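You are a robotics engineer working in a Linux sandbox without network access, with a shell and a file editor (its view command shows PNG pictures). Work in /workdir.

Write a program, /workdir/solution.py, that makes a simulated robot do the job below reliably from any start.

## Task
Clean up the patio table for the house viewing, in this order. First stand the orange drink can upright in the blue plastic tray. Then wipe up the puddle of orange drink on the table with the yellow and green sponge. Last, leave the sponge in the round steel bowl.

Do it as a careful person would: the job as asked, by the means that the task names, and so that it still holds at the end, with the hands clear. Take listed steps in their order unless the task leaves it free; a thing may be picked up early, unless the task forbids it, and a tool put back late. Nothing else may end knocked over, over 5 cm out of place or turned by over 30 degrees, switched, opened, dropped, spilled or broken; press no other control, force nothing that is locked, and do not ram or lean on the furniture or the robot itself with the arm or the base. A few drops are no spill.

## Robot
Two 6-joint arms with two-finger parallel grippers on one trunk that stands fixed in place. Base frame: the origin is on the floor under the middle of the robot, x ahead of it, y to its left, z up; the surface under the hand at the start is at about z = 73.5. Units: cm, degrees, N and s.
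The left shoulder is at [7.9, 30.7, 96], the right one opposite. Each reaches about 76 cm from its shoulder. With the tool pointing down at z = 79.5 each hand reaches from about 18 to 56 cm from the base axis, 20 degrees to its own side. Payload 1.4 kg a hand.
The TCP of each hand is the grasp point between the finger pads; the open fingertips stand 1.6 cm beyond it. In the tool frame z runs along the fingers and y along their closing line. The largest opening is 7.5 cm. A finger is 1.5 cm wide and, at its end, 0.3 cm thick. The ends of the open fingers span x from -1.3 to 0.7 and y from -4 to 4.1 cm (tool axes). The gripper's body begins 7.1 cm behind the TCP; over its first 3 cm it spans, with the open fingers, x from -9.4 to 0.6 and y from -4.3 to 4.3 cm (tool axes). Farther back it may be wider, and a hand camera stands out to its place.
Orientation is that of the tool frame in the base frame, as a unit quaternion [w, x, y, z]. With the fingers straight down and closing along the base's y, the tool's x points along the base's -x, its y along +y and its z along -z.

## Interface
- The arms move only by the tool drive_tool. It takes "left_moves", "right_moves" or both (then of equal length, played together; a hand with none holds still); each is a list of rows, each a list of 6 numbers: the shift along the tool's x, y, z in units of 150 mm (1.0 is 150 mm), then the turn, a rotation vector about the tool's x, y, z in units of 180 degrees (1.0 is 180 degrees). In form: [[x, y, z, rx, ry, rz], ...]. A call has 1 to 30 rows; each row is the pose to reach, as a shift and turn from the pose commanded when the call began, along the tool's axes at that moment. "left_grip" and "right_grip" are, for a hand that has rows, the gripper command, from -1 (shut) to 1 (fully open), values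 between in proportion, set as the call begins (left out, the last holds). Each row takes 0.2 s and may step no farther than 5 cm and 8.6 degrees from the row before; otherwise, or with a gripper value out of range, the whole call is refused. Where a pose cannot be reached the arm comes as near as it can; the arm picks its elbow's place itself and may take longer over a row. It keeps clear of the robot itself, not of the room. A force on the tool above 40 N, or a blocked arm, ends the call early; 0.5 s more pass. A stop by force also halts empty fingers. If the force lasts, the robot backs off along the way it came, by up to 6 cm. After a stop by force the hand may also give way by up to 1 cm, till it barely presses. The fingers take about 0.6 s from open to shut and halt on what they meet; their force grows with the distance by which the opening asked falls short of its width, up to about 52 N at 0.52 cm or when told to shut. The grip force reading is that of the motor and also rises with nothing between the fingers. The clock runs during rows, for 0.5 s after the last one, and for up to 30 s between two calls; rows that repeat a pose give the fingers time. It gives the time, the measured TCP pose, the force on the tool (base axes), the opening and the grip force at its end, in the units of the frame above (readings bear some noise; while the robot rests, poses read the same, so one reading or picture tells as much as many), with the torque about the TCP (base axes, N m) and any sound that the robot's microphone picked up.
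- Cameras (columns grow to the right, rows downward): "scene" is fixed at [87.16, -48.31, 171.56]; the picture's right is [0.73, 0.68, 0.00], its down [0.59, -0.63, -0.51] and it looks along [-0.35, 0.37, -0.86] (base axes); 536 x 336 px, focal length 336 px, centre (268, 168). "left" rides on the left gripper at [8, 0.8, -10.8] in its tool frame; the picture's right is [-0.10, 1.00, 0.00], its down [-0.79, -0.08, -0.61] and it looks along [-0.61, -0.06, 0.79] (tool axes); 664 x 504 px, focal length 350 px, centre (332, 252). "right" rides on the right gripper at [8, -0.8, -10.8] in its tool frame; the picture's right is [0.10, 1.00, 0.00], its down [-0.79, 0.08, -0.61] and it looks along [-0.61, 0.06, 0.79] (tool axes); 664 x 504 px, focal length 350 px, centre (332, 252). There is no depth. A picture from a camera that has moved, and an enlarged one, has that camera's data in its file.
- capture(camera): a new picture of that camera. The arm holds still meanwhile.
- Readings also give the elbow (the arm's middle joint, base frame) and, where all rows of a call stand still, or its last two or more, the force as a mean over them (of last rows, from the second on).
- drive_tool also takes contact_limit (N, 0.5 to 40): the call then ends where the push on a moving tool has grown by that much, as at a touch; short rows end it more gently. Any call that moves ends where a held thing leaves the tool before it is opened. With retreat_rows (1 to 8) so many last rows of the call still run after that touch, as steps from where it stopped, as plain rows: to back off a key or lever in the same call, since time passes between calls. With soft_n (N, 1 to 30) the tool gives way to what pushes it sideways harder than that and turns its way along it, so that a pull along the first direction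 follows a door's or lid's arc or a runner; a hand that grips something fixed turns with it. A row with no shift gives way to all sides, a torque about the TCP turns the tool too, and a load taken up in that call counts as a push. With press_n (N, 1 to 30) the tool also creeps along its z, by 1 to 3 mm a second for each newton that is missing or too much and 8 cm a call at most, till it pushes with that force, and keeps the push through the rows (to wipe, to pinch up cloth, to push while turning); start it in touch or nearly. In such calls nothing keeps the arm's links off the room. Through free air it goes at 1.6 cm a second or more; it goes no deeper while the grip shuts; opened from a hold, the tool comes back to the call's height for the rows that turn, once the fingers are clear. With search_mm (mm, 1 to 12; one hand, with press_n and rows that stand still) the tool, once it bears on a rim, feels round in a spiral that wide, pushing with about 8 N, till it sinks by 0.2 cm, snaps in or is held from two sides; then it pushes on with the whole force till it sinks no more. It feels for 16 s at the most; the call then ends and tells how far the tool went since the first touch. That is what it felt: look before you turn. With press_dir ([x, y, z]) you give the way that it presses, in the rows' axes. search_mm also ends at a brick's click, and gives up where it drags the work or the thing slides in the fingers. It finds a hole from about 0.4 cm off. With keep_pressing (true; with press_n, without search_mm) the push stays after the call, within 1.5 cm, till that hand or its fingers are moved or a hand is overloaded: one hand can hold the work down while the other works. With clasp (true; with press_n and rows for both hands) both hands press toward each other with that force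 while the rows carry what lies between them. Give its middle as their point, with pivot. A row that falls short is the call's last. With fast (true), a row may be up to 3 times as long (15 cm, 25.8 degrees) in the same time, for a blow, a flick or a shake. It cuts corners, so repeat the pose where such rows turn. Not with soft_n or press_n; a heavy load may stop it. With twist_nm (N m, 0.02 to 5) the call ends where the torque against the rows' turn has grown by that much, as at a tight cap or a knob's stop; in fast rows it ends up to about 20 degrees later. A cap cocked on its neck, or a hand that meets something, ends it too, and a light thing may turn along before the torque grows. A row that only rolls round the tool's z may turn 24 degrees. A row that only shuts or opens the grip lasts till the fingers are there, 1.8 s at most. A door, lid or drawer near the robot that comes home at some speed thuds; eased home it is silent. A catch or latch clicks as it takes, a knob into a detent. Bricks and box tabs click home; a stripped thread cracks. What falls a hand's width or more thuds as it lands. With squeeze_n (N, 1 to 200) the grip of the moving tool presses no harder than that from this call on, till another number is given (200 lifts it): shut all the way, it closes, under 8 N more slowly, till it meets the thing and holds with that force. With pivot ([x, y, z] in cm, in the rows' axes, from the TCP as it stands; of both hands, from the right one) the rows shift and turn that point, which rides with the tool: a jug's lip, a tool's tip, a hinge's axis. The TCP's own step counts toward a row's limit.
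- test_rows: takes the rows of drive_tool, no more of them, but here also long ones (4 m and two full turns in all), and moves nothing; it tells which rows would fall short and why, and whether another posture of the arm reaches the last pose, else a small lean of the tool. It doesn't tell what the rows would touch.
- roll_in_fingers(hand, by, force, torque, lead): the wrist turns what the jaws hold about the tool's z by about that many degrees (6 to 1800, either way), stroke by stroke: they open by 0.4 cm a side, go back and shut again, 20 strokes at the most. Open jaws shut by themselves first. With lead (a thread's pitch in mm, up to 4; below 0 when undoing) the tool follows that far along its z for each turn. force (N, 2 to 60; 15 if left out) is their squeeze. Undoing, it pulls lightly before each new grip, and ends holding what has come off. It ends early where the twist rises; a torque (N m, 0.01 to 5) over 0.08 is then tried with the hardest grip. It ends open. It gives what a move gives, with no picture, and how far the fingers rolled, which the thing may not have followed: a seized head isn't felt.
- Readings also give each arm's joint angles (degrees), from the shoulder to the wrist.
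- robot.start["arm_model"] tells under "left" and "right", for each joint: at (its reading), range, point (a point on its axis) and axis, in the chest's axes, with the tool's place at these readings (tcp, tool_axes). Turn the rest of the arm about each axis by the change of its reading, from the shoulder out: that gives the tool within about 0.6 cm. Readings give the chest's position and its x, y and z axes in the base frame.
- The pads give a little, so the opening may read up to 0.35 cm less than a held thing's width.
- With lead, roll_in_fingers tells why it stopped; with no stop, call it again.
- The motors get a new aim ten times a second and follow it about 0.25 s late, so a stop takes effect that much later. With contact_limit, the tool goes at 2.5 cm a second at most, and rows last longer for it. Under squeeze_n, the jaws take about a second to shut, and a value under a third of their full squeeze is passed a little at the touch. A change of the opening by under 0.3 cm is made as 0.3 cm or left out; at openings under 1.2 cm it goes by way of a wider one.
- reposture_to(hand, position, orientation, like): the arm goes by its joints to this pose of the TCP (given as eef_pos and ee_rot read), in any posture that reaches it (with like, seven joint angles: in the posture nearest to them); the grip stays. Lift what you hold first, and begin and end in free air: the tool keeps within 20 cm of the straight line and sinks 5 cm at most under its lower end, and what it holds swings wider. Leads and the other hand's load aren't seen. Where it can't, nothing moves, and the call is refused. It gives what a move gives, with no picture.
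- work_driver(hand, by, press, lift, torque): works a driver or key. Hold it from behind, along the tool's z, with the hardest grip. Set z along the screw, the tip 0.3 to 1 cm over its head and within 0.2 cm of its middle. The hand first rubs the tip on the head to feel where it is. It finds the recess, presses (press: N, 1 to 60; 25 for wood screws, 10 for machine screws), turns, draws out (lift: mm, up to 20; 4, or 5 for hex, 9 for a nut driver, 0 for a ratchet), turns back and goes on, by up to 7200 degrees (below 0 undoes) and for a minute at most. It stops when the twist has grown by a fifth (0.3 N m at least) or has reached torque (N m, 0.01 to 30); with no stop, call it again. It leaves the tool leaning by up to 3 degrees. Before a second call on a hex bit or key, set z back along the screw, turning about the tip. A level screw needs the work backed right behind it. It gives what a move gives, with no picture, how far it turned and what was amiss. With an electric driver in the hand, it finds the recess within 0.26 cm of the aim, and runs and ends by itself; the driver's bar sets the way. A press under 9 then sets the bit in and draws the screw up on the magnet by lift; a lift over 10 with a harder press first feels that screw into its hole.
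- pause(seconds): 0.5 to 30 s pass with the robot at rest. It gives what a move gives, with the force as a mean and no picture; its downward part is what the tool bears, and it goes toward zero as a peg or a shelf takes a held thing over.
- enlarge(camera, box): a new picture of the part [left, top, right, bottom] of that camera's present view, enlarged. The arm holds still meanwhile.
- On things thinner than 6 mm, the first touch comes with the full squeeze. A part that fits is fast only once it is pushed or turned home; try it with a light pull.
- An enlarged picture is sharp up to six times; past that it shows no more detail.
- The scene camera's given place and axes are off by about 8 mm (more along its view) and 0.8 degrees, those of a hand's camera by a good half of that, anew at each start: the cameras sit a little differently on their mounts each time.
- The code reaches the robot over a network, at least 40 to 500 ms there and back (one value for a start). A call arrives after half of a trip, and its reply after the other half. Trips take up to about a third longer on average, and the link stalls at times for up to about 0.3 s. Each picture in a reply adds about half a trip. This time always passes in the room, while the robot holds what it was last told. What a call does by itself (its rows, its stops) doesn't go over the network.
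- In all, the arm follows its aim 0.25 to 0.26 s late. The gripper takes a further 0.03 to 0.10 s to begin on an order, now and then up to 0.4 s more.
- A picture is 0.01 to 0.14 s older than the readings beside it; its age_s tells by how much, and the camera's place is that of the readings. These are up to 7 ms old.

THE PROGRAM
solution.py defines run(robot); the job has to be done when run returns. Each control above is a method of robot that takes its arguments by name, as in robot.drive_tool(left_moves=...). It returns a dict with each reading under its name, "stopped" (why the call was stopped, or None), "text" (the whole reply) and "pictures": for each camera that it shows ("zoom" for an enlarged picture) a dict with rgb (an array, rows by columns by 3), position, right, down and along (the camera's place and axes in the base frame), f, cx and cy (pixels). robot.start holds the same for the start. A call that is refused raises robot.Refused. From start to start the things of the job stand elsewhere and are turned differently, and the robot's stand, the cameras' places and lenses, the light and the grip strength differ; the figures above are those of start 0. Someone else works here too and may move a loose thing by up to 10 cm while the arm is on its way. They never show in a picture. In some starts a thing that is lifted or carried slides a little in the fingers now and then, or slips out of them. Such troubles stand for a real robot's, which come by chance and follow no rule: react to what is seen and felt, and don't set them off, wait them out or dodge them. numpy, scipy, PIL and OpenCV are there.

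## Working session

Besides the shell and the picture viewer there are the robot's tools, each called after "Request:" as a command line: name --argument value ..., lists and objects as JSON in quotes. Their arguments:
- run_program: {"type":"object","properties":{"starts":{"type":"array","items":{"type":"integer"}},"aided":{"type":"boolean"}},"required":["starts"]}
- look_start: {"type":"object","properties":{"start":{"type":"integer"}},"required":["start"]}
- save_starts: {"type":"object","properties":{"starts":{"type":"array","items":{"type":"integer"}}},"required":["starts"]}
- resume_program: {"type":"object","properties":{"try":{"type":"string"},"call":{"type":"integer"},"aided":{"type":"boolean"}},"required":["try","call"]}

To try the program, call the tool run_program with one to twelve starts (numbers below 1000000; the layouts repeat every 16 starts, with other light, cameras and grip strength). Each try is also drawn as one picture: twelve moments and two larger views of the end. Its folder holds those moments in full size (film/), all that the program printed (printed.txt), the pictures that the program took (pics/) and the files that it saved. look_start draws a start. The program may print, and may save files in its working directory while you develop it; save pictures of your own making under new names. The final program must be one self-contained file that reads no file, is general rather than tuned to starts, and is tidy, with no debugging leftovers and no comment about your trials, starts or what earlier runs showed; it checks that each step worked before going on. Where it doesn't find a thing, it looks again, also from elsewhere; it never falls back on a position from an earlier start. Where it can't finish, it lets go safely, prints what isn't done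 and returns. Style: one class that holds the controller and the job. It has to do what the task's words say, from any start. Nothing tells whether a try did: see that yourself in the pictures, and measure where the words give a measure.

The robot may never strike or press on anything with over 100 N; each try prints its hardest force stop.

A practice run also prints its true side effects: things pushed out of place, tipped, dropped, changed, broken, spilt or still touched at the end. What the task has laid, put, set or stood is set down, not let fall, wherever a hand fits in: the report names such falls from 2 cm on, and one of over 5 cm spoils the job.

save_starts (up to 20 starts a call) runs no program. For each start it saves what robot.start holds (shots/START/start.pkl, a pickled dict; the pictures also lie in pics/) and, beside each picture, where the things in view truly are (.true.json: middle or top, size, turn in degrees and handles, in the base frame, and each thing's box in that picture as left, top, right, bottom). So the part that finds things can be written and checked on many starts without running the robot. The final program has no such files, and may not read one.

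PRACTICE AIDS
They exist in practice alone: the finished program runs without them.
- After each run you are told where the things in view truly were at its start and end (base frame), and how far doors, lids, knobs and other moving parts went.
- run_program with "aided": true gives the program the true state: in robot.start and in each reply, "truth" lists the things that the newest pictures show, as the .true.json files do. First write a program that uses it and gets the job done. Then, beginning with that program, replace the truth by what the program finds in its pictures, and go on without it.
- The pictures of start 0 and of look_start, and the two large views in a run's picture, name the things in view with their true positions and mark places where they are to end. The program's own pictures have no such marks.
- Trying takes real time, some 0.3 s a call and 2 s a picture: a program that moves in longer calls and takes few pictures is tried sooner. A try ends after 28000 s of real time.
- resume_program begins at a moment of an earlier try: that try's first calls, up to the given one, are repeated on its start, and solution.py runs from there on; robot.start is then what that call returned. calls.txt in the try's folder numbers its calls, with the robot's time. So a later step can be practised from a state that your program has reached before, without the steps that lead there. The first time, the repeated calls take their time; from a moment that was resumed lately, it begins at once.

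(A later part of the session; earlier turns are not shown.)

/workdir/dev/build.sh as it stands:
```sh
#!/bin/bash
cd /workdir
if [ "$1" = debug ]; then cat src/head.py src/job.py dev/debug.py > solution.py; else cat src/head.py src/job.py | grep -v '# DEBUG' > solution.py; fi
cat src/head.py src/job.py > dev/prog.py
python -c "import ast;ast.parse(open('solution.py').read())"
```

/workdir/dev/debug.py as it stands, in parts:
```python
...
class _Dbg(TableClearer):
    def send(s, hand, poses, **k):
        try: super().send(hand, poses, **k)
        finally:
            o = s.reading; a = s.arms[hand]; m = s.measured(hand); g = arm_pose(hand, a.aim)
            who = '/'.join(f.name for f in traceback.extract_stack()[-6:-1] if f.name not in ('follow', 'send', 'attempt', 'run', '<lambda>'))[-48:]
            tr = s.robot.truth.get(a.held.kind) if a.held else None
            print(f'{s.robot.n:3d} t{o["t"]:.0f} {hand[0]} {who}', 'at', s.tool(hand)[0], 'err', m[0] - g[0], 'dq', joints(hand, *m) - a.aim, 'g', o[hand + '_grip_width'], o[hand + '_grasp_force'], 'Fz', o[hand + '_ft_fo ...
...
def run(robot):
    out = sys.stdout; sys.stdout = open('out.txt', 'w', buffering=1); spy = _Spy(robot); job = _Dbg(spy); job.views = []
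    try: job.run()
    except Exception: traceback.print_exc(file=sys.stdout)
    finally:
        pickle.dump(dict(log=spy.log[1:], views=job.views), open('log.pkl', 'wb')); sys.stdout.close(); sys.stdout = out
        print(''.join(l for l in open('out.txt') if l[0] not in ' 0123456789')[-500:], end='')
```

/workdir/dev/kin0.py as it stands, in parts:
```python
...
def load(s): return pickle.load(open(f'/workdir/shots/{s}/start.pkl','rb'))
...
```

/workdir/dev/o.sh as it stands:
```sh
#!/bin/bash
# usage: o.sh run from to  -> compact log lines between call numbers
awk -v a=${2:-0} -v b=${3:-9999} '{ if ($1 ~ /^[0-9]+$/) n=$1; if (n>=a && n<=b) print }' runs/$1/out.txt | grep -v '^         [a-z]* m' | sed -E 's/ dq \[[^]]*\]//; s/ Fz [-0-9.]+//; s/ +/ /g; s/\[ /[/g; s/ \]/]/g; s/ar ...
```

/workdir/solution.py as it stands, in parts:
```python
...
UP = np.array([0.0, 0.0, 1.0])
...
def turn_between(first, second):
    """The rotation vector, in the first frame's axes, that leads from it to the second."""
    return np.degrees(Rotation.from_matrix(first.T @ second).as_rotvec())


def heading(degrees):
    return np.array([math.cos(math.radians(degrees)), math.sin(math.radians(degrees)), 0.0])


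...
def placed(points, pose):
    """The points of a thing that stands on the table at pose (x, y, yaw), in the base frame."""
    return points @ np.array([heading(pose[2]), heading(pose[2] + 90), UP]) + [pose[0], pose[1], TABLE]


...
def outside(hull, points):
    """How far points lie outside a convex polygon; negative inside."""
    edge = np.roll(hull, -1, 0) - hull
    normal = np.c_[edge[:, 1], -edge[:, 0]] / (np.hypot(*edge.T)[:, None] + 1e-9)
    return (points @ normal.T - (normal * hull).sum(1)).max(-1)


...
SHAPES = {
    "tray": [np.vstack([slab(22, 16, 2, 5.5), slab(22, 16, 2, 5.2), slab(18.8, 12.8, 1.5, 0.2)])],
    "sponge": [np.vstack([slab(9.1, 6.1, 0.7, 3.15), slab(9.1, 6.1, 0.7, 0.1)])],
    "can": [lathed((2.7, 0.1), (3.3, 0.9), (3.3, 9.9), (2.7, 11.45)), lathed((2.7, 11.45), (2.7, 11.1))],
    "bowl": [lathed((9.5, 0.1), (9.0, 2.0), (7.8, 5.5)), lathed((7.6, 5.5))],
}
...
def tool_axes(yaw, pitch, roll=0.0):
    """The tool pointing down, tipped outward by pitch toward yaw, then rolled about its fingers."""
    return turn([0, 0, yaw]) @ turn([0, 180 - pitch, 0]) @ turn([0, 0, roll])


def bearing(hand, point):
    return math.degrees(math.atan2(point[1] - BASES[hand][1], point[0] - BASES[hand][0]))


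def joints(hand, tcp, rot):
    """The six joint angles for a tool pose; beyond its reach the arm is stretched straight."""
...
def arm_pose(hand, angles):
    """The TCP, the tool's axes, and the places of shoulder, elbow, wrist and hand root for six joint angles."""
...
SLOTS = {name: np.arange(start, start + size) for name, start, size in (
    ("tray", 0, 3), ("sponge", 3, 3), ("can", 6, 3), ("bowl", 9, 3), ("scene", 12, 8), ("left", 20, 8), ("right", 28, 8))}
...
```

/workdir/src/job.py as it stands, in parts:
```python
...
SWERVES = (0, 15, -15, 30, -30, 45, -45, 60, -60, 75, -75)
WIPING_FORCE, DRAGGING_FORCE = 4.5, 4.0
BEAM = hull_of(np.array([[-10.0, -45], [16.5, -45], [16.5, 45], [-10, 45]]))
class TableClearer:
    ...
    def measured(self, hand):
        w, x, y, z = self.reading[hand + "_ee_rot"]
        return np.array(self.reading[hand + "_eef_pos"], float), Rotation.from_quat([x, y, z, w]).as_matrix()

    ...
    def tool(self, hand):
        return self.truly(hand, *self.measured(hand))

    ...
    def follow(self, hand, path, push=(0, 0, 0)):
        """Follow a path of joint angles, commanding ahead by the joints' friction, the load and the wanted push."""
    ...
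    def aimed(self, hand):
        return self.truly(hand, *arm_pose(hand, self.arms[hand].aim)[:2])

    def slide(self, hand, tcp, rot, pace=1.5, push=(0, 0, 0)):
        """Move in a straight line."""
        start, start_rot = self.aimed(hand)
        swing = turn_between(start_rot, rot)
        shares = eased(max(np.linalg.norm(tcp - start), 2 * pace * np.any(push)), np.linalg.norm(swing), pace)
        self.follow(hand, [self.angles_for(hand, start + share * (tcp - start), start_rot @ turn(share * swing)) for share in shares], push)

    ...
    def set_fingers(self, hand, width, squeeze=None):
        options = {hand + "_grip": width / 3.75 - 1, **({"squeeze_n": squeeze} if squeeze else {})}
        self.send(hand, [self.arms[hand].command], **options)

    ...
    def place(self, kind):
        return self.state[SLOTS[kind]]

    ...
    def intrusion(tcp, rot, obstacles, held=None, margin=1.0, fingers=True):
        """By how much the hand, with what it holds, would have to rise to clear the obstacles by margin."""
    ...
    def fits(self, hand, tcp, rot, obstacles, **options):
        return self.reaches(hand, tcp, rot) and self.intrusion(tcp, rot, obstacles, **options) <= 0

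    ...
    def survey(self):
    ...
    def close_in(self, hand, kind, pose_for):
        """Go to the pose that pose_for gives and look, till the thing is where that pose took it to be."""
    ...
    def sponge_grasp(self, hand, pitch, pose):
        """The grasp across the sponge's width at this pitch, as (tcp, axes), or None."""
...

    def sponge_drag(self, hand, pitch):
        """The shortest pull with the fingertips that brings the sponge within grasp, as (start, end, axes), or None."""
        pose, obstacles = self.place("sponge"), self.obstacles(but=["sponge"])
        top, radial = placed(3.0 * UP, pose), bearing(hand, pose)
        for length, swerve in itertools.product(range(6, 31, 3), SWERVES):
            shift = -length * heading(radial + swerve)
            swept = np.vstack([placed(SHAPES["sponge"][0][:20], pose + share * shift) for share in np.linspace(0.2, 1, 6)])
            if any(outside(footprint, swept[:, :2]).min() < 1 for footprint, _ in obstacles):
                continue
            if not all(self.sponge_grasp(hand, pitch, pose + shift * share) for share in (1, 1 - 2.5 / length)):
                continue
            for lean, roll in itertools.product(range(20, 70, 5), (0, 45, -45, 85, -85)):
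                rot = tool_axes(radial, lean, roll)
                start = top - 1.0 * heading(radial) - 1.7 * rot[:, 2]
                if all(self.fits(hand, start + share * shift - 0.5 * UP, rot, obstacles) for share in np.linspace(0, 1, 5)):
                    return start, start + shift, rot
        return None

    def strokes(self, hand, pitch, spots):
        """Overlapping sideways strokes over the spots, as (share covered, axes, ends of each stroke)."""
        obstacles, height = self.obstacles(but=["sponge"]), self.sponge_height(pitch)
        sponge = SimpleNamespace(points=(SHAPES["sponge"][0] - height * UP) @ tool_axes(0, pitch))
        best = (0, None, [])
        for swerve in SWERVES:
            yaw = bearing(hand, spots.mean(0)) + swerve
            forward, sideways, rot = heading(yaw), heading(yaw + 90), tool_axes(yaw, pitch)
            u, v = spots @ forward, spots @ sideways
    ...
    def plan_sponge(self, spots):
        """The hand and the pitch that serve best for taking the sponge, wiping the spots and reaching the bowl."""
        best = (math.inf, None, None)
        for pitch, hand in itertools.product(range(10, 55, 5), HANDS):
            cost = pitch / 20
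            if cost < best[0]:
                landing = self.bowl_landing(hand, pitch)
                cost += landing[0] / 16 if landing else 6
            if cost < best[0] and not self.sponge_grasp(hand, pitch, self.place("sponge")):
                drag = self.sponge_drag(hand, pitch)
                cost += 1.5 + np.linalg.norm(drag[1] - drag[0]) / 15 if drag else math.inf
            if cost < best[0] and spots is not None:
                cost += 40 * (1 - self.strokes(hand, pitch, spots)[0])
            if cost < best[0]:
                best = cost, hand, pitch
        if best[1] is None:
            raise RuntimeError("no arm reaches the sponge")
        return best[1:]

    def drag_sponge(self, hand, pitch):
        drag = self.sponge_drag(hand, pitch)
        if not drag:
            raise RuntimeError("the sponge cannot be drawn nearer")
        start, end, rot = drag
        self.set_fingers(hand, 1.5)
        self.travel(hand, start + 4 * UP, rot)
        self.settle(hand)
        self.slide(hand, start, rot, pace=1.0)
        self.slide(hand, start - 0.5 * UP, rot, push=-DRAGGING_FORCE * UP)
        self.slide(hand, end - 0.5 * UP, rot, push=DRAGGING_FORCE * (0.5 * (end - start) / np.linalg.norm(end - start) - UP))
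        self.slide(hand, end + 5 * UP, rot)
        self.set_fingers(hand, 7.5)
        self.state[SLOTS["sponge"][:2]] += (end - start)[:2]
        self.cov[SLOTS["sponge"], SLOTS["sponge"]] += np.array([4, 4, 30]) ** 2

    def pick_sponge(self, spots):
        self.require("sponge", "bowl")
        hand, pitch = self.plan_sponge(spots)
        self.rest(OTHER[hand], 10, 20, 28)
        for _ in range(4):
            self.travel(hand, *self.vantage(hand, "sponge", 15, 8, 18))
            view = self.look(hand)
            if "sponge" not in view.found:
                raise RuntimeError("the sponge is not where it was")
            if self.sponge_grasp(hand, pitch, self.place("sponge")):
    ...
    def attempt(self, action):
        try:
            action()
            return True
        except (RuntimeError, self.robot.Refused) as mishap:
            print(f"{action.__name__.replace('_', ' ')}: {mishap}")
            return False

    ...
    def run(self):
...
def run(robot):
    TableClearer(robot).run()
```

View /workdir/runs/013_start15/film.png

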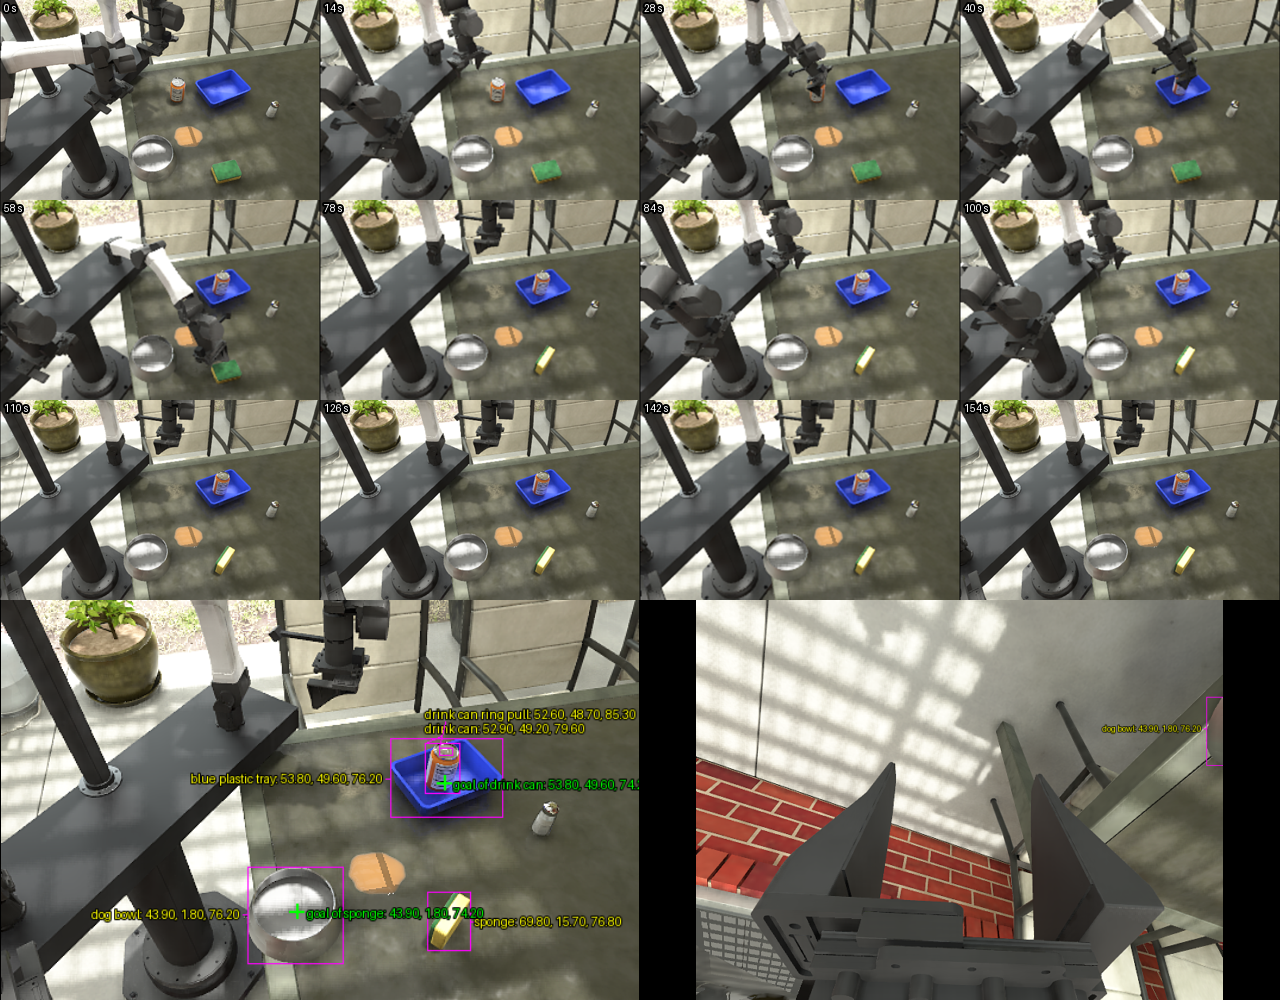

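```bash
cd /workdir && python - <<'EOF'
import re
p='src/job.py'; s=open(p).read()
def sub(a,b,cnt=1):
    global s
    assert s.count(a)>=1, a
    s=s.replace(a,b,cnt)
def func(name,new):
    global s
    m=re.search(r'^    (@staticmethod\n    )?def '+name+r'\(.*?(?=^    def |^    @static|^    # ---|^def |\Z)',s,re.S|re.M); assert m,name
    s=s[:m.start()]+new.strip('\n')+'\n\n'+s[m.end():]
func('settle','''
    def settle(self, hand, within=0.5):
        """Trim the command till the tool, hanging free, is where it is aimed."""
        arm = self.arms[hand]
        for _ in range(4):
            (tcp, rot), (goal, goal_rot, _) = self.measured(hand), arm_pose(hand, arm.aim)
            if np.linalg.norm(goal - tcp) < within and np.linalg.norm(turn_between(rot, goal_rot)) < 4 * within:
                return
            arm.trim = np.clip(arm.trim + arm.aim - joints(hand, tcp, rot), -3, 3)
            self.follow(hand, [arm.aim])
''')
func('sponge_drag','''
    def sponge_drag(self, hand, pitch):
        """The shortest pull with the fingertips that brings the sponge within grasp, as a list of poses, or None."""
        pose, obstacles = self.place("sponge"), self.obstacles(but=["sponge"])
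        radial, sides = bearing(hand, pose), np.array([heading(pose[2]), heading(pose[2] + 90)])

        def touching(point):
            for roll, lean in itertools.product((0, 45, -45, 80, -80), range(20, 75, 5)):
                rot = tool_axes(radial, lean, roll)
                tcp = point - rot @ [0.6, 0, 1.8]
                if self.fits(hand, tcp, rot, obstacles, margin=1.2) and self.intrusion(tcp - 2 * UP, rot, obstacles, margin=0) <= 0:
                    return tcp, rot
            return None

        for length, swerve in itertools.product(range(6, 31, 3), SWERVES):
            way = -heading(radial + swerve)
            swept = np.vstack([placed(SHAPES["sponge"][0][:20], pose + share * length * way) for share in np.linspace(0.2, 1, 6)])
            if any(outside(footprint, swept[:, :2]).min() < 1 for footprint, _ in obstacles):
                continue
            if all(self.sponge_grasp(hand, pitch, pose + (length - short) * way) for short in (0, 2.5)):
                behind_middle = placed(3.0 * UP, pose) - 1.3 * (sides @ way) @ sides
                path = [touching(behind_middle + gone * way) for gone in range(0, length + 1, 3)]
                if all(path) and all(np.linalg.norm(turn_between(a[1], b[1])) < 25 for a, b in zip(path, path[1:])):
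                    return path
        return None
''')
sub("cost += 1.5 + np.linalg.norm(drag[1] - drag[0]) / 15 if drag else math.inf","cost += 1.5 + len(drag) / 5 if drag else math.inf")
func('drag_sponge','''
    def drag_sponge(self, hand, pitch):
        """Press on the sponge behind its middle, where it doesn't tip, and draw it nearer."""
        def path():
            poses = self.sponge_drag(hand, pitch)
            if not poses:
                raise RuntimeError("the sponge cannot be drawn nearer")
            return poses

        self.close_in(hand, "sponge", lambda: (path()[0][0] - 7 * path()[0][1][:, 2] + UP, path()[0][1]))
        (start, rot), *onward = path()
        way = (onward[-1][0] - start) * [1, 1, 0] / np.linalg.norm(onward[-1][0] - start)
        self.set_fingers(hand, 2.5)
        self.slide(hand, start + 2 * UP, rot)
        self.settle(hand)
        self.slide(hand, start - 0.4 * UP, rot, pace=0.6, push=-DRAGGING_FORCE * UP)
        for tcp, rot in onward:
            self.slide(hand, tcp - 0.4 * UP, rot, pace=1.0, push=DRAGGING_FORCE * (0.6 * way - UP))
            if self.tool(hand)[0][2] < tcp[2] - 1.5:
                break
        self.state[SLOTS["sponge"][:2]] += (self.tool(hand)[0] - start)[:2]
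        self.cov[SLOTS["sponge"], SLOTS["sponge"]] += np.array([4, 4, 30]) ** 2
        self.slide(hand, tcp + 4 * UP, rot)
        self.set_fingers(hand, 7.5)
''')
sub("WIPING_FORCE, DRAGGING_FORCE = 4.5, 4.0","WIPING_FORCE, DRAGGING_FORCE = 4.5, 3.0")
open(p,'w').write(s)

p='dev/debug.py'; s=open(p).read()
sub("    try: job.run()\n","""    try:
        if MODE == 'sponge': job.survey(); job.attempt(lambda: job.pick_sponge(job.puddle))
        elif MODE == 'can': job.wipe_puddle = job.leave_sponge_in_bowl = lambda: None; job.run()
        else: job.run()
""")
sub("tr = s.robot.truth.get(a.held.kind) if a.held else None","tr = s.robot.truth.get(a.held.kind) if a.held else s.robot.truth.get('sponge') if 'drag' in who else None")
open(p,'w').write(s)
p='dev/build.sh'; s=open(p).read()
sub("dev/debug.py > solution.py;","dev/debug.py > solution.py; echo \"MODE = '$2'\" >> solution.py;")
open(p,'w').write(s)
EOF
cat > dev/ed.py <<'EOF'
import re
class Ed:
    def __init__(s,p): s.p=p; s.s=open(p).read()
    def sub(s,a,b,cnt=1):
        assert s.s.count(a)>=1, a
        s.s=s.s.replace(a,b,cnt)
    def _find(s,name):
        m=re.search(r'^    (@staticmethod\n    )?def '+name+r'\(self.*?(?=^    def \w+\(self|^    @static|^    # ---|^def |\Z)',s.s,re.S|re.M) or re.search(r'^    @staticmethod\n    def '+name+r'\(.*?(?=^    def \w+\(self|^    @static|^    # ---|^def |\Z)',s.s,re.S|re.M); assert m,name
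        return m
    def func(s,name,new):
        m=s._find(name); s.s=s.s[:m.start()]+(new.strip('\n')+'\n\n' if new else '')+s.s[m.end():]
    def after(s,name,new):
        m=s._find(name); s.s=s.s[:m.end()]+new.strip('\n')+'\n\n'+s.s[m.end():]
    def top(s,name,new):
        m=re.search(r'^def '+name+r'\(.*?(?=^def |^# |^[A-Za-z]|\Z)',s.s,re.S|re.M); assert m,name
        s.s=s.s[:m.start()]+(new.strip('\n')+'\n\n\n' if new else '')+s.s[m.end():]
    def save(s): open(s.p,'w').write(s.s)
EOF
dev/build.sh debug sponge; cat dev/plan.py
```

```text
import sys,time,json,glob;sys.path[:0]=['/workdir/dev']
from prog import *
from kin0 import load
np.set_printoptions(precision=1,suppress=True,linewidth=200)
NAMES={'drink can':'can','blue plastic tray':'tray','sponge':'sponge','dog bowl':'bowl'}
def layout(s):
    out={}
    for q in (s%16,s%16+16):
        for f in glob.glob(f'/workdir/shots/{q}/pics/*.true.json'):
            for t in json.load(open(f))['things']:
                k=NAMES.get(t['name'],t['name']);yaw=t.get('yaw',0)
                if 'corners' in t:
                    c=np.array(t['corners'])[:,:2];a,b=c[1]-c[0],c[2]-c[1];d=a if np.linalg.norm(a)>np.linalg.norm(b) else b;yaw=np.degrees(np.arctan2(d[1],d[0]))
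                out[k]=np.array([*t['centre'][:2],yaw])
    return out
def job_for(s):
    d=load(s);j=TableClearer(SimpleNamespace(start=d,capture=lambda camera:d));return j
if __name__=='__main__':
  for s in range(16):
    for q in (s+16,s):
        j=job_for(q);v=j.look('scene');L=layout(s)
        for k in SHAPES: j.state[SLOTS[k]]=L[k];j.known.add(k)
        j.note_puddle(v)
        if j.puddle is not None: break
    t=time.time()
    try:
        h,p=j.plan_can();g=j.can_grasp(h,p);l=j.can_landing(h,p,g[1][2]-TABLE);a=f'can {h} p{p} sw{g[0]} land {l[0]:.1f}';j.state[SLOTS['can']][:2]=l[1][:2];j.state[6:8]=l[1][:2]
    except RuntimeError as e: a=str(e)
    t1=time.time()
    if j.puddle is None: print(s,a,'no puddle');continue
    try:
        h,p=j.plan_sponge(j.puddle);st=j.strokes(h,p,j.puddle);d=None if j.sponge_grasp(h,p,L['sponge']) else j.sponge_drag(h,p);bl=j.bowl_landing(h,p)
        b=f'sponge {h} p{p} cover {st[0]:.2f} n{len(st[2])} drag {d and (d[1]-d[0])[:2]} {d and joints(h,d[0],d[2]).round()} tilt {bl and bl[0]}'
    except RuntimeError as e: b=str(e)
    sh=L.get('salt shaker');print(s,a,f'{t1-t:.1f}s |',b,f'{time.time()-t1:.1f}s','pud',j.puddle.mean(0)[:2],len(j.puddle)//16,'shaker',sh is not None and [int(np.hypot(*(sh-L[k])[:2])) for k in ('tray','sponge','can')])
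```

```bash
cd /workdir && sed -i 's/drag {d and (d\[1\]-d\[0\])\[:2\]} {d and joints(h,d\[0\],d\[2\]).round()}/drag {d and (d[-1][0]-d[0][0])[:2]} {d and joints(h,*d[0]).round()} {d and joints(h,*d[-1]).round()[4:]}/' dev/plan.py && python dev/plan.py
```

```text
0 can right p65 sw0 land 1.1 0.1s | sponge right p20 cover 1.00 n3 drag None None None tilt 0 0.2s pud [ 56.4 -16.5] 95 shaker False
1 can left p60 sw0 land 0.5 0.2s | sponge right p25 cover 1.00 n3 drag None None None tilt 0 0.5s pud [57.1 -8.9] 96 shaker False
2 can left p40 sw0 land 0.0 0.0s | sponge left p45 cover 1.00 n3 drag [-5.4  1.4] [-14.  75.  47.   4.  -0.   0.] [-0.  0.] tilt 8 0.6s pud [61.6 12.6] 80 shaker False
3 can right p70 sw45 land 2.4 0.2s | sponge right p20 cover 1.00 n3 drag None None None tilt 0 0.2s pud [ 56.6 -17.7] 95 shaker False
4 can left p70 sw0 land 1.1 0.3s | sponge right p35 cover 1.00 n3 drag None None None tilt 0 0.3s pud [ 51.8 -12.8] 95 shaker False
5 can left p40 sw0 land 0.0 0.0s | sponge left p40 cover 1.00 n3 drag [-4.2  3.6] [-25.  77.  38.  15.   0.  -0.] [-1.  1.] tilt 0 0.8s pud [60.6 11.7] 93 shaker False
6 can left p40 sw0 land 0.0 0.0s | sponge right p10 cover 1.00 n2 drag None None None tilt 0 0.0s pud [48.8 -7.4] 55 shaker False
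7 can left p40 sw0 land 0.0 0.0s | sponge left p10 cover 1.00 n3 drag [-19.9   1. ] [-3. 75. 47.  4. -0.  0.] [-0. -0.] tilt 0 0.4s pud [52.3 26.9] 99 shaker False
8 can left p65 sw0 land 0.1 0.2s | sponge right p25 cover 1.00 n3 drag [-8.5  0.2] [-2. 75. 34. 36. -0.  0.] [-0.  0.] tilt 0 0.5s pud [ 57.8 -14.2] 104 shaker False
9 can left p45 sw0 land 0.4 0.1s | sponge right p30 cover 1.00 n3 drag None None None tilt 0 0.5s pud [51.6 -7.7] 100 shaker False
10 can right p65 sw0 land 0.5 0.3s | sponge right p20 cover 1.00 n3 drag [-13.9  -3.6] [-1. 67. 52. 21. -0.  0.] [ 1. -4.] tilt 0 0.7s pud [ 57.1 -15.4] 95 shaker False
11 can left p55 sw0 land 0.1 0.2s | sponge right p10 cover 1.00 n3 drag None None None tilt 0 0.0s pud [ 51.5 -13. ] 101 shaker False
12 can left p60 sw0 land 0.1 0.1s | sponge right p10 cover 1.00 n3 drag None None None tilt 0 0.1s pud [ 49.4 -11.2] 72 shaker False
13 can right p70 sw0 land 1.1 0.4s | sponge right p20 cover 1.00 n2 drag None None None tilt 0 0.2s pud [ 56.9 -12.1] 59 shaker False
14 can right p80 sw0 land 3.0 0.3s | sponge right p30 cover 1.00 n3 drag [-10.3  14.1] [-8. 80. 35. 10.  1. -1.] [-6. 11.] tilt 0 0.7s pud [ 60.7 -20.4] 85 shaker False
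15 can left p40 sw0 land 0.0 0.0s | sponge left p10 cover 1.00 n3 drag [-19.3   5. ] [-15.  75.  46.   4.  -0.   0.] [-0. -0.] tilt 0 0.8s pud [51.9 19.7] 101 shaker False
```

Request:
run_program --starts '[15,7,14,5]' --aided true

```text
start 15: the program ran to its end; ended at 76 s after 50 calls; force stops 0; side effects: sponge is still touched; picture: runs/014_start15/film.png
truly, at the start (base frame, cm): drink can middle [37.7, 35.0, 79.3], turned 144.0 degrees; blue plastic tray middle [53.8, 49.6, 76.2], turned 58.0 degrees; sponge middle [72.3, 12.7, 75.1]; dog bowl middle [46.0, 2.5, 76.2], turned -42.0 degrees; drink can ring pull middle [37.4, 34.5, 84.9], turned to -0.0 degrees (shut 0.0, open 100.0)
truly, at the end (base frame, cm): drink can middle [37.7, 35.0, 79.3], turned 144.0 degrees; blue plastic tray middle [53.8, 49.6, 76.2], turned 58.0 degrees; sponge middle [50.0, 18.7, 78.2]; dog bowl middle [46.0, 2.5, 76.2], turned -42.0 degrees; salt shaker middle [77.8, 49.5, 77.9], turned -135.0 degrees
truly, parts that move: drink can ring pull turns from 0 (shut) to 100 (open) degrees: -0 at the start, -0 to -0 on the way, -0 at the end

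start 7: the program ran to its end; ended at 60 s after 40 calls; force stops 0; side effects: sponge is still touched; picture: runs/014_start7/film.png
truly, at the start (base frame, cm): drink can middle [37.3, 31.5, 79.3], turned -43.0 degrees; blue plastic tray middle [57.6, 55.5, 76.2], turned 61.0 degrees; sponge middle [74.4, 26.6, 75.1]; dog bowl middle [47.9, 5.2, 76.2], turned 54.0 degrees; drink can ring pull middle [37.7, 31.9, 84.9], turned to -0.0 degrees (shut 0.0, open 100.0)
truly, at the end (base frame, cm): drink can middle [37.3, 31.5, 79.3], turned -43.0 degrees; blue plastic tray middle [57.6, 55.5, 76.2], turned 61.0 degrees; sponge middle [54.6, 27.6, 78.7]; dog bowl middle [47.9, 5.2, 76.2], turned 54.0 degrees; salt shaker middle [77.8, 56.6, 77.9], turned -135.0 degrees
truly, parts that move: drink can ring pull turns from 0 (shut) to 100 (open) degrees: -0 at the start, -0 to -0 on the way, -0 at the end

start 14: the program ran to its end; ended at 57 s after 38 calls; force stops 0; side effects: sponge is still touched; picture: runs/014_start14/film.png
truly, at the start (base frame, cm): drink can middle [60.7, 3.3, 79.3], turned 85.0 degrees; blue plastic tray middle [82.4, -16.2, 76.2], turned 97.0 degrees; sponge middle [75.6, -38.6, 75.1]; dog bowl middle [41.7, -33.8, 76.2], turned 90.0 degrees
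truly, at the end (base frame, cm): drink can middle [60.7, 3.3, 79.3], turned 85.0 degrees; blue plastic tray middle [82.4, -16.2, 76.2], turned 97.0 degrees; sponge middle [60.0, -37.3, 77.5]; dog bowl middle [41.7, -33.8, 76.2], turned 90.0 degrees; drink can ring pull middle [60.1, 3.3, 84.9], turned to -0.0 degrees (shut 0.0, open 100.0); salt shaker middle [100.0, -20.0, 77.9], turned -180.0 degrees
truly, parts that move: drink can ring pull turns from 0 (shut) to 100 (open) degrees: -0 at the start, -0 to -0 on the way, -0 at the end

start 5: the program ran to its end; ended at 15 s after 9 calls; force stops 0; side effects: sponge was laid on the spill, not wiped over it; picture: runs/014_start5/film.png
truly, at the start (base frame, cm): drink can middle [42.3, 29.8, 79.3], turned -179.0 degrees; blue plastic tray middle [65.8, 34.2, 76.2], turned 5.0 degrees; sponge middle [67.7, 1.9, 75.1]; dog bowl middle [56.5, -10.1, 76.2], turned -133.0 degrees; drink can ring pull middle [42.4, 29.2, 84.9], turned to -0.0 degrees (shut 0.0, open 100.0)
truly, at the end (base frame, cm): drink can middle [42.3, 29.8, 79.3], turned -179.0 degrees; blue plastic tray middle [65.8, 34.2, 76.2], turned 5.0 degrees; sponge middle [67.7, 1.9, 75.1]; dog bowl middle [56.5, -10.1, 76.2], turned -133.0 degrees; drink can ring pull middle [42.4, 29.2, 84.9], turned to -0.0 degrees (shut 0.0, open 100.0)
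truly, parts that move: drink can ring pull turns from 0 (shut) to 100 (open) degrees: -0 at the start, -0 to -0 on the way, -0 at the end
<lambda>: no arm reaches the sponge
```

```bash
cd /workdir && W=170 dev/o.sh 014_start15 11 | grep -v WET; W=170 dev/o.sh 014_start14 11 30| grep -v WET; dev/o.sh 014_start5 9
```

```text
 11 t20 l pick_sponge/travel at [57.9 16.5 91.7] err [0.1 -0.1 0.2] g 7.49 0.0
 12 LOOK left 0.5s sponge:[71.4 13. 47.6]e[-0.9 0.3] cam [-0.4 -3.2 1.9 0.2 -0.6 0.2 0.3 0.]
 13 t23 l pick_sponge/drag_sponge/close_in/travel at [66. 14.4 83.8] err [-0. -0. 0.8] g 7.49 0.0 held [6.3 -1.7 -8.7] 0.0
 14 t24 l pick_sponge/drag_sponge/close_in/settle at [65.9 14.2 82.8] err [-0.1 -0.2 -0.3] g 7.49 0.0 held [6.4 -1.5 -7.7] 0.0
 15 LOOK left 0.3s sponge:[72. 12.7 47.2]e[-0.3 -0.] cam [-0.4 -2.3 2.4 -0.6 -0.5 -0.6 1.5 -1.1]
 16 t26 l pick_sponge/drag_sponge/set_fingers at [65.8 14.4 83.9] err [-0. -0.1 -0.2] g 2.47 0.1 held [6.5 -1.7 -8.8] 0.0
 17 t28 l pick_sponge/drag_sponge/slide at [72.3 12.6 80.] err [0.2 0. -0.1] g 2.47 0.0 held [-0. 0.1 -4.9] 0.0
 18 t30 l pick_sponge/drag_sponge/slide at [72.2 12.5 77.3] err [0. -0.1 -0.3] g 2.43 0.0 held [0.5 0.1 -2.2] 0.0
 19 t32 l pick_sponge/drag_sponge/slide at [70. 13.2 77.7] err [0.5 -0.2 -0.1] g 2.47 0.1 held [0.8 -0.1 -2.6] 0.0
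 20 t33 l pick_sponge/drag_sponge/slide at [67.3 13.8 77.7] err [0.6 -0.2 -0.1] g 2.43 0.1 held [0.8 -0. -2.6] 0.0
 21 t35 l pick_sponge/drag_sponge/slide at [64.8 14.6 77.9] err [0.8 -0.2 -0.] g 2.43 0.0 held [0.6 -0.1 -2.8] 0.0
 22 t37 l pick_sponge/drag_sponge/slide at [62.1 15.3 78.1] err [0.7 -0.1 0.1] g 2.43 0.0 held [0.2 -0. -3.] 0.0
 23 t38 l pick_sponge/drag_sponge/slide at [59.8 16. 78.1] err [1.1 -0.2 0.1] g 2.43 0.1 held [0.1 -0.1 -3.] 0.0
 24 t40 l pick_sponge/drag_sponge/slide at [56.9 16.8 78.1] err [1.1 -0.1 0.1] g 2.43 0.0 held [0.1 -0.2 -3.] 0.0
 25 t41 l pick_sponge/drag_sponge/slide at [55.9 17. 81.9] err [0.1 0.1 -0.5] g 2.47 0.0 held [-0. 0. -6.8] 0.0
 26 t42 l pick_sponge/drag_sponge/set_fingers at [55.9 17.1 81.9] err [0.1 0.1 -0.5] g 7.49 0.0 held [0. -0.1 -6.8] 0.0
 27 t44 l pick_sponge/travel at [48.9 19. 90.6] err [-0. 0.1 -0.9] g 7.49 0.1
 28 LOOK left 0.7s bowl:[46.8 2.6 -0.1]e[0.8 0.1] sponge:[56.3 17.3 47.9]e[0.4 0.3] cam [1.3 -3.5 2.4 -0.5 0.4 -0.1 1.8 0.9]
 29 t47 l pick_sponge/drag_sponge/close_in/travel at [55.6 17.5 85.7] err [0.4 -0. -0.2] g 7.49 0.0 held [0.3 -0.5 -10.6] 0.0
 30 LOOK left 0.6s sponge:[56.3 17.3 47.7]e[0.4 0.3] cam [1.3 -3.4 2.4 -0.5 0.5 -0.2 1.8 0.7]
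 31 t49 l pick_sponge/drag_sponge/set_fingers at [55.5 17.6 85.7] err [0.4 -0. -0.4] g 2.47 0.1 held [0.4 -0.6 -10.6] 0.0
 32 t51 l pick_sponge/drag_sponge/slide at [57.7 17. 79.9] err [0.2 -0. -0.5] g 2.47 0.0 held [-1.8 0. -4.8] 0.0
 33 t52 l pick_sponge/drag_sponge/settle at [57.7 17. 79.4] err [0.2 -0. -1.] g 2.47 0.0 held [-1.8 0. -4.3] 0.0
 34 t52 l pick_sponge/drag_sponge/settle at [57.5 17. 79.8] err [-0. -0. -0.6] g 2.47 0.1 held [-1.6 0. -4.7] 0.0
 35 t53 l pick_sponge/drag_sponge/settle at [57.3 17.1 80.3] err [-0.2 0.1 -0.1] g 2.47 0.1 held [-1.4 -0.1 -5.2] 0.0
 36 t55 l pick_sponge/drag_sponge/slide at [56.4 17.3 78.3] err [-1.1 0.3 0.3] g 2.47 0.1 held [-0.5 -0.3 -3.2] 0.0
 37 t57 l pick_sponge/drag_sponge/slide at [53.2 18.1 78.2] err [-1.4 0.4 0.2] g 2.47 0.1 held [-0.3 -0.4 -3.1] 0.0
 38 t58 l pick_sponge/drag_sponge/slide at [50.2 18.9 78.2] err [-1.5 0.5 0.2] g 2.47 0.1 held [-0.3 -0.4 -3.1] 0.0
 39 t60 l pick_sponge/drag_sponge/slide at [51.3 18.6 83.5] err [-0.4 0.2 1.1] g 2.47 0.1 held [-1.4 -0.1 -8.4] 0.0
 40 t61 l pick_sponge/drag_sponge/set_fingers at [51.4 18.6 83.9] err [-0.3 0.1 1.5] g 7.49 0.0 held [-1.5 -0.1 -8.8] 0.0
 41 t63 l pick_sponge/travel at [40.2 21.5 92.] err [-1. 0.4 0.5] g 7.49 0.0
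 42 LOOK left 0.4s bowl:[46.6 2.7 -0.]e[0.6 0.2] sponge:[50.4 18.5 46.1]e[0.5 0.] cam [0.3 -2.9 2.5 -1. -0. -0.2 2. 1.6]
 43 t66 l pick_sponge/close_in/travel at [48.3 17. 86.1] err [-0.5 0.2 1.3] g 7.49 0.0
 44 t67 l pick_sponge/close_in/settle at [48.9 16.7 85.1] err [0.1 -0.1 0.3] g 7.49 0.0
 45 LOOK left 0.1s sponge:[50. 18.9 46.7]e[0.1 0.4] cam [0.6 -2.6 1.7 -0.2 -0.1 0.2 1.6 1.8]
 46 t69 l pick_sponge/slide at [48.8 18.1 80.2] err [-0.4 0. -0.3] g 7.49 0.1
 47 t71 l pick_sponge/slide at [49.7 18.8 75.8] err [-0.3 -0.1 -0.3] g 7.49 0.1
 48 t74 l pick_sponge/take/set_fingers at [49.6 18.8 75.7] err [-0.4 -0. -0.5] g 5.21 4.9
 49 t74 l pick_sponge/take at [49.6 18.8 75.7] err [-0.4 -0. -0.5] g 4.9 5.6
 50 t76 l pick_sponge/slide at [50. 18.8 79.] err [-0. -0.1 -0.2] g 4.9 5.0 held [0. -0.1 -0.8] 0.0
 11 t18 r pick_sponge/travel at [63.1 -35.6 91.9] err [0.6 -0.1 0.4] g 7.5 0.0
 12 LOOK right 0.6s sponge:[75.1 -38.2 15.5]e[-0.5 0.4] tray:[82.2 -15.9 -82.6]e[-0.2 0.3] cam [0.9 3.6 -3.9 1.4 0.2 0.6 -1.8 -3.]
 13 t21 r pick_sponge/drag_sponge/close_in/travel at [68.8 -37.3 80.1] err [-0.7 0.2 -3.] g 7.5 0.1 held [6.8 -1.3 -5.] 0.0
 14 t22 r pick_sponge/drag_sponge/close_in/settle at [69.8 -37.7 84.2] err [0.2 -0.1 1.2] g 7.5 0.1 held [5.8 -0.9 -9.1] 0.0
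 15 t23 r pick_sponge/drag_sponge/close_in/settle at [69.7 -37.7 83.9] err [0. -0.1 0.9] g 7.5 0.1 held [5.9 -0.9 -8.8] 0.0
 16 t24 r pick_sponge/drag_sponge/close_in/settle at [69.6 -37.5 83.6] err [0. -0. 0.6] g 7.5 0.1 held [6. -1.1 -8.5] 0.0
 17 t25 r pick_sponge/drag_sponge/close_in/settle at [69.5 -37.6 82.9] err [-0.1 -0.1 -0.1] g 7.5 0.0 held [6.1 -1. -7.8] 0.0
 18 LOOK right 0.5s sponge:[74.9 -38.4 16.2]e[-0.7 0.2] cam [1.4 3.3 -3.2 1.5 0.6 0.6 -1.7 -2.6]
 19 t27 r pick_sponge/drag_sponge/set_fingers at [69.4 -37.1 82.8] err [-0.1 -0.1 -0.1] g 2.52 0.0 held [6.2 -1.5 -7.7] 0.0
 20 t29 r pick_sponge/drag_sponge/slide at [75. -38.2 80.] err [-0.1 0.2 -0.] g 2.52 0.0 held [0.6 -0.4 -4.9] 0.0
 21 t31 r pick_sponge/drag_sponge/slide at [75. -38.2 77.9] err [-0. 0.1 0.3] g 2.52 0.0 held [0.8 -0.4 -2.8] 0.0
 22 t33 r pick_sponge/drag_sponge/slide at [72.4 -38. 78.] err [0. 0.1 0.1] g 2.52 0.0 held [0.6 -0.3 -2.9] 0.0
 23 t34 r pick_sponge/drag_sponge/slide at [69.5 -37.6 77.8] err [0. 0.1 -0.1] g 2.52 0.0 held [1. -0.5 -2.7] 0.0
 24 t36 r pick_sponge/drag_sponge/slide at [66.3 -37.2 77.7] err [-0.4 0.1 -0.2] g 2.52 0.0 held [1.1 -0.6 -2.6] 0.0
 25 t38 r pick_sponge/drag_sponge/slide at [63.5 -36.8 77.8] err [-0.6 0.3 -0.3] g 2.52 0.0 held [0.4 -0.6 -2.7] 0.0
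 26 t40 r pick_sponge/drag_sponge/slide at [60.1 -36.5 77.7] err [-1.1 0.2 -0.3] g 2.52 0.1 held [0.6 -0.5 -2.6] 0.0
 27 t41 r pick_sponge/drag_sponge/slide at [61.7 -36.6 84.3] err [0.4 0.1 2.] g 2.52 0.1 held [-1.1 -0.4 -9.2] 0.0
 28 t42 r pick_sponge/drag_sponge/set_fingers at [61.7 -36.7 83.6] err [0.4 0. 1.2] g 7.5 0.2 held [-1.1 -0.3 -8.5] 0.0
 29 t44 r pick_sponge/travel at [51.7 -35.5 91.6] err [-0.3 0. 0.] g 7.5 0.0
 30 LOOK right 0.7s sponge:[59.1 -36.2 14.7]e[-1.5 0.8] tray:[81.7 -16. -82.7]e[-0.7 0.2] cam [1.5 0.7 -2.3 1.3 0.9 -0. -0.7 -2.3]
 9 LOOK right 0.9s bowl:[57.2 -10.5 0.9]e[0.7 -0.4] can:[42.4 29.3 17.6]e[0.1 -0.5] sponge:[67.9 1.3 -24.5]e[0.2 -0.6] tray:[66.5 33.1 4.7]e[0.7 -1.1] cam [2.4 -0.9 2.8 -0.8 -0.5 0.9 -1.2 0.6]
 WET [(1.6, ([80.5, -41.5])), (7.7, ([60.1, 7.8])), (1.1, ([55.2, 11.6])), (9.2, ([60.2, 15.]))]
<lambda>: no arm reaches the sponge
```

```bash
cd /workdir && grep -E '^ (13|14|15|16|17|27|28) t' runs/014_start14/out.txt | sed -E 's/.* (at .*) g .*/\1/'; grep -E '^ (32|33|34|35|39|40|41|43) t' runs/014_start15/out.txt | sed -E 's/.* (at .*) g .*/\1/'; python - <<'EOF'
import pickle,numpy as np
np.set_printoptions(precision=2,suppress=True,linewidth=200)
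L=pickle.load(open('/workdir/runs/014_start14/log.pkl','rb'))['log']
for i in (11,13,14,15):
    n,k,o=L[i-1];print(i,n,o['t'],o['right_joint angles'],o['right_eef_pos'],len(k['right_moves']))
print(np.array(L[12][1]['right_moves'])*[15,15,15,180,180,180])
EOF
```

```text
at [ 68.8 -37.3  80.1] err [-0.7  0.2 -3. ] dq [-0.   2.6  0.   0.3  0.4 -0.2]
at [ 69.8 -37.7  84.2] err [ 0.2 -0.1  1.2] dq [-0.1 -1.1  0.4 -0.7 -0.  -0.1]
at [ 69.7 -37.7  83.9] err [ 0.  -0.1  0.9] dq [-0.  -1.1  0.8 -0.8 -0.3 -0.1]
at [ 69.6 -37.5  83.6] err [ 0.  -0.   0.6] dq [ 0.  -0.6 -0.   0.4 -0.2  0. ]
at [ 69.5 -37.6  82.9] err [-0.1 -0.1 -0.1] dq [-0.   0.   0.   0.3 -0.2  0. ]
at [ 61.7 -36.6  84.3] err [0.4 0.1 2. ] dq [ 0.1 -1.7 -0.6  0.5  0.   0.3]
at [ 61.7 -36.7  83.6] err [0.4 0.  1.2] dq [ 0.  -0.7 -1.2  0.6  0.   0.2]
at [57.7 17.  79.9] err [ 0.2 -0.  -0.5] dq [ 0.1  1.6 -2.1  0.9 -0.1 -0. ]
at [57.7 17.  79.4] err [ 0.2 -0.  -1. ] dq [ 0.   1.   0.5 -1.7 -0.  -0. ]
at [57.5 17.  79.8] err [-0.  -0.  -0.6] dq [-0.   0.6  0.2 -0.5  0.  -0.1]
at [57.3 17.1 80.3] err [-0.2  0.1 -0.1] dq [ 0.  -0.2  0.4  0.2  0.  -0.1]
at [51.3 18.6 83.5] err [-0.4  0.2  1.1] dq [-0.  -1.7  0.4  1.5  0.1  0.2]
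at [51.4 18.6 83.9] err [-0.3  0.1  1.5] dq [-0.1 -2.1  0.2  1.6  0.2  0.1]
at [40.2 21.5 92. ] err [-1.   0.4  0.5] dq [-0.  -2.1  1.7  0.8  0.3  0.3]
at [48.3 17.  86.1] err [-0.5  0.2  1.3] dq [ 0.1 -1.8  0.1  2.  -0.   0.3]
11 drive_tool 18.4 [-6.3, 53.8, 0.0, 41.7, 52.4, 87.2, 4.0] [63.06, -35.17, 92.57] 15
13 drive_tool 21.2 [-7.6, 56.3, 0.0, 75.8, -7.8, 88.2, 3.3] [69.08, -37.65, 81.55] 6
14 drive_tool 22.1 [-7.7, 52.5, 0.0, 76.2, -8.8, 88.7, 3.4] [69.97, -37.98, 85.67] 1
15 drive_tool 23.1 [-7.7, 52.5, 0.0, 76.4, -8.7, 88.9, 3.4] [69.8, -37.99, 85.4] 1
[[  0.46  -0.4    1.94   0.41  -1.06  -0.12]
 [ -0.23  -0.8    4.08   0.57  -5.36  -0.45]
 [ -0.92  -1.29   6.62   0.66 -11.26  -0.62]
 [ -1.36  -1.81   8.78   0.8  -17.55  -0.79]
 [ -1.48  -2.25  10.13   0.93 -22.83  -0.92]
 [ -1.44  -2.53  10.79   1.03 -26.36  -0.99]]
```

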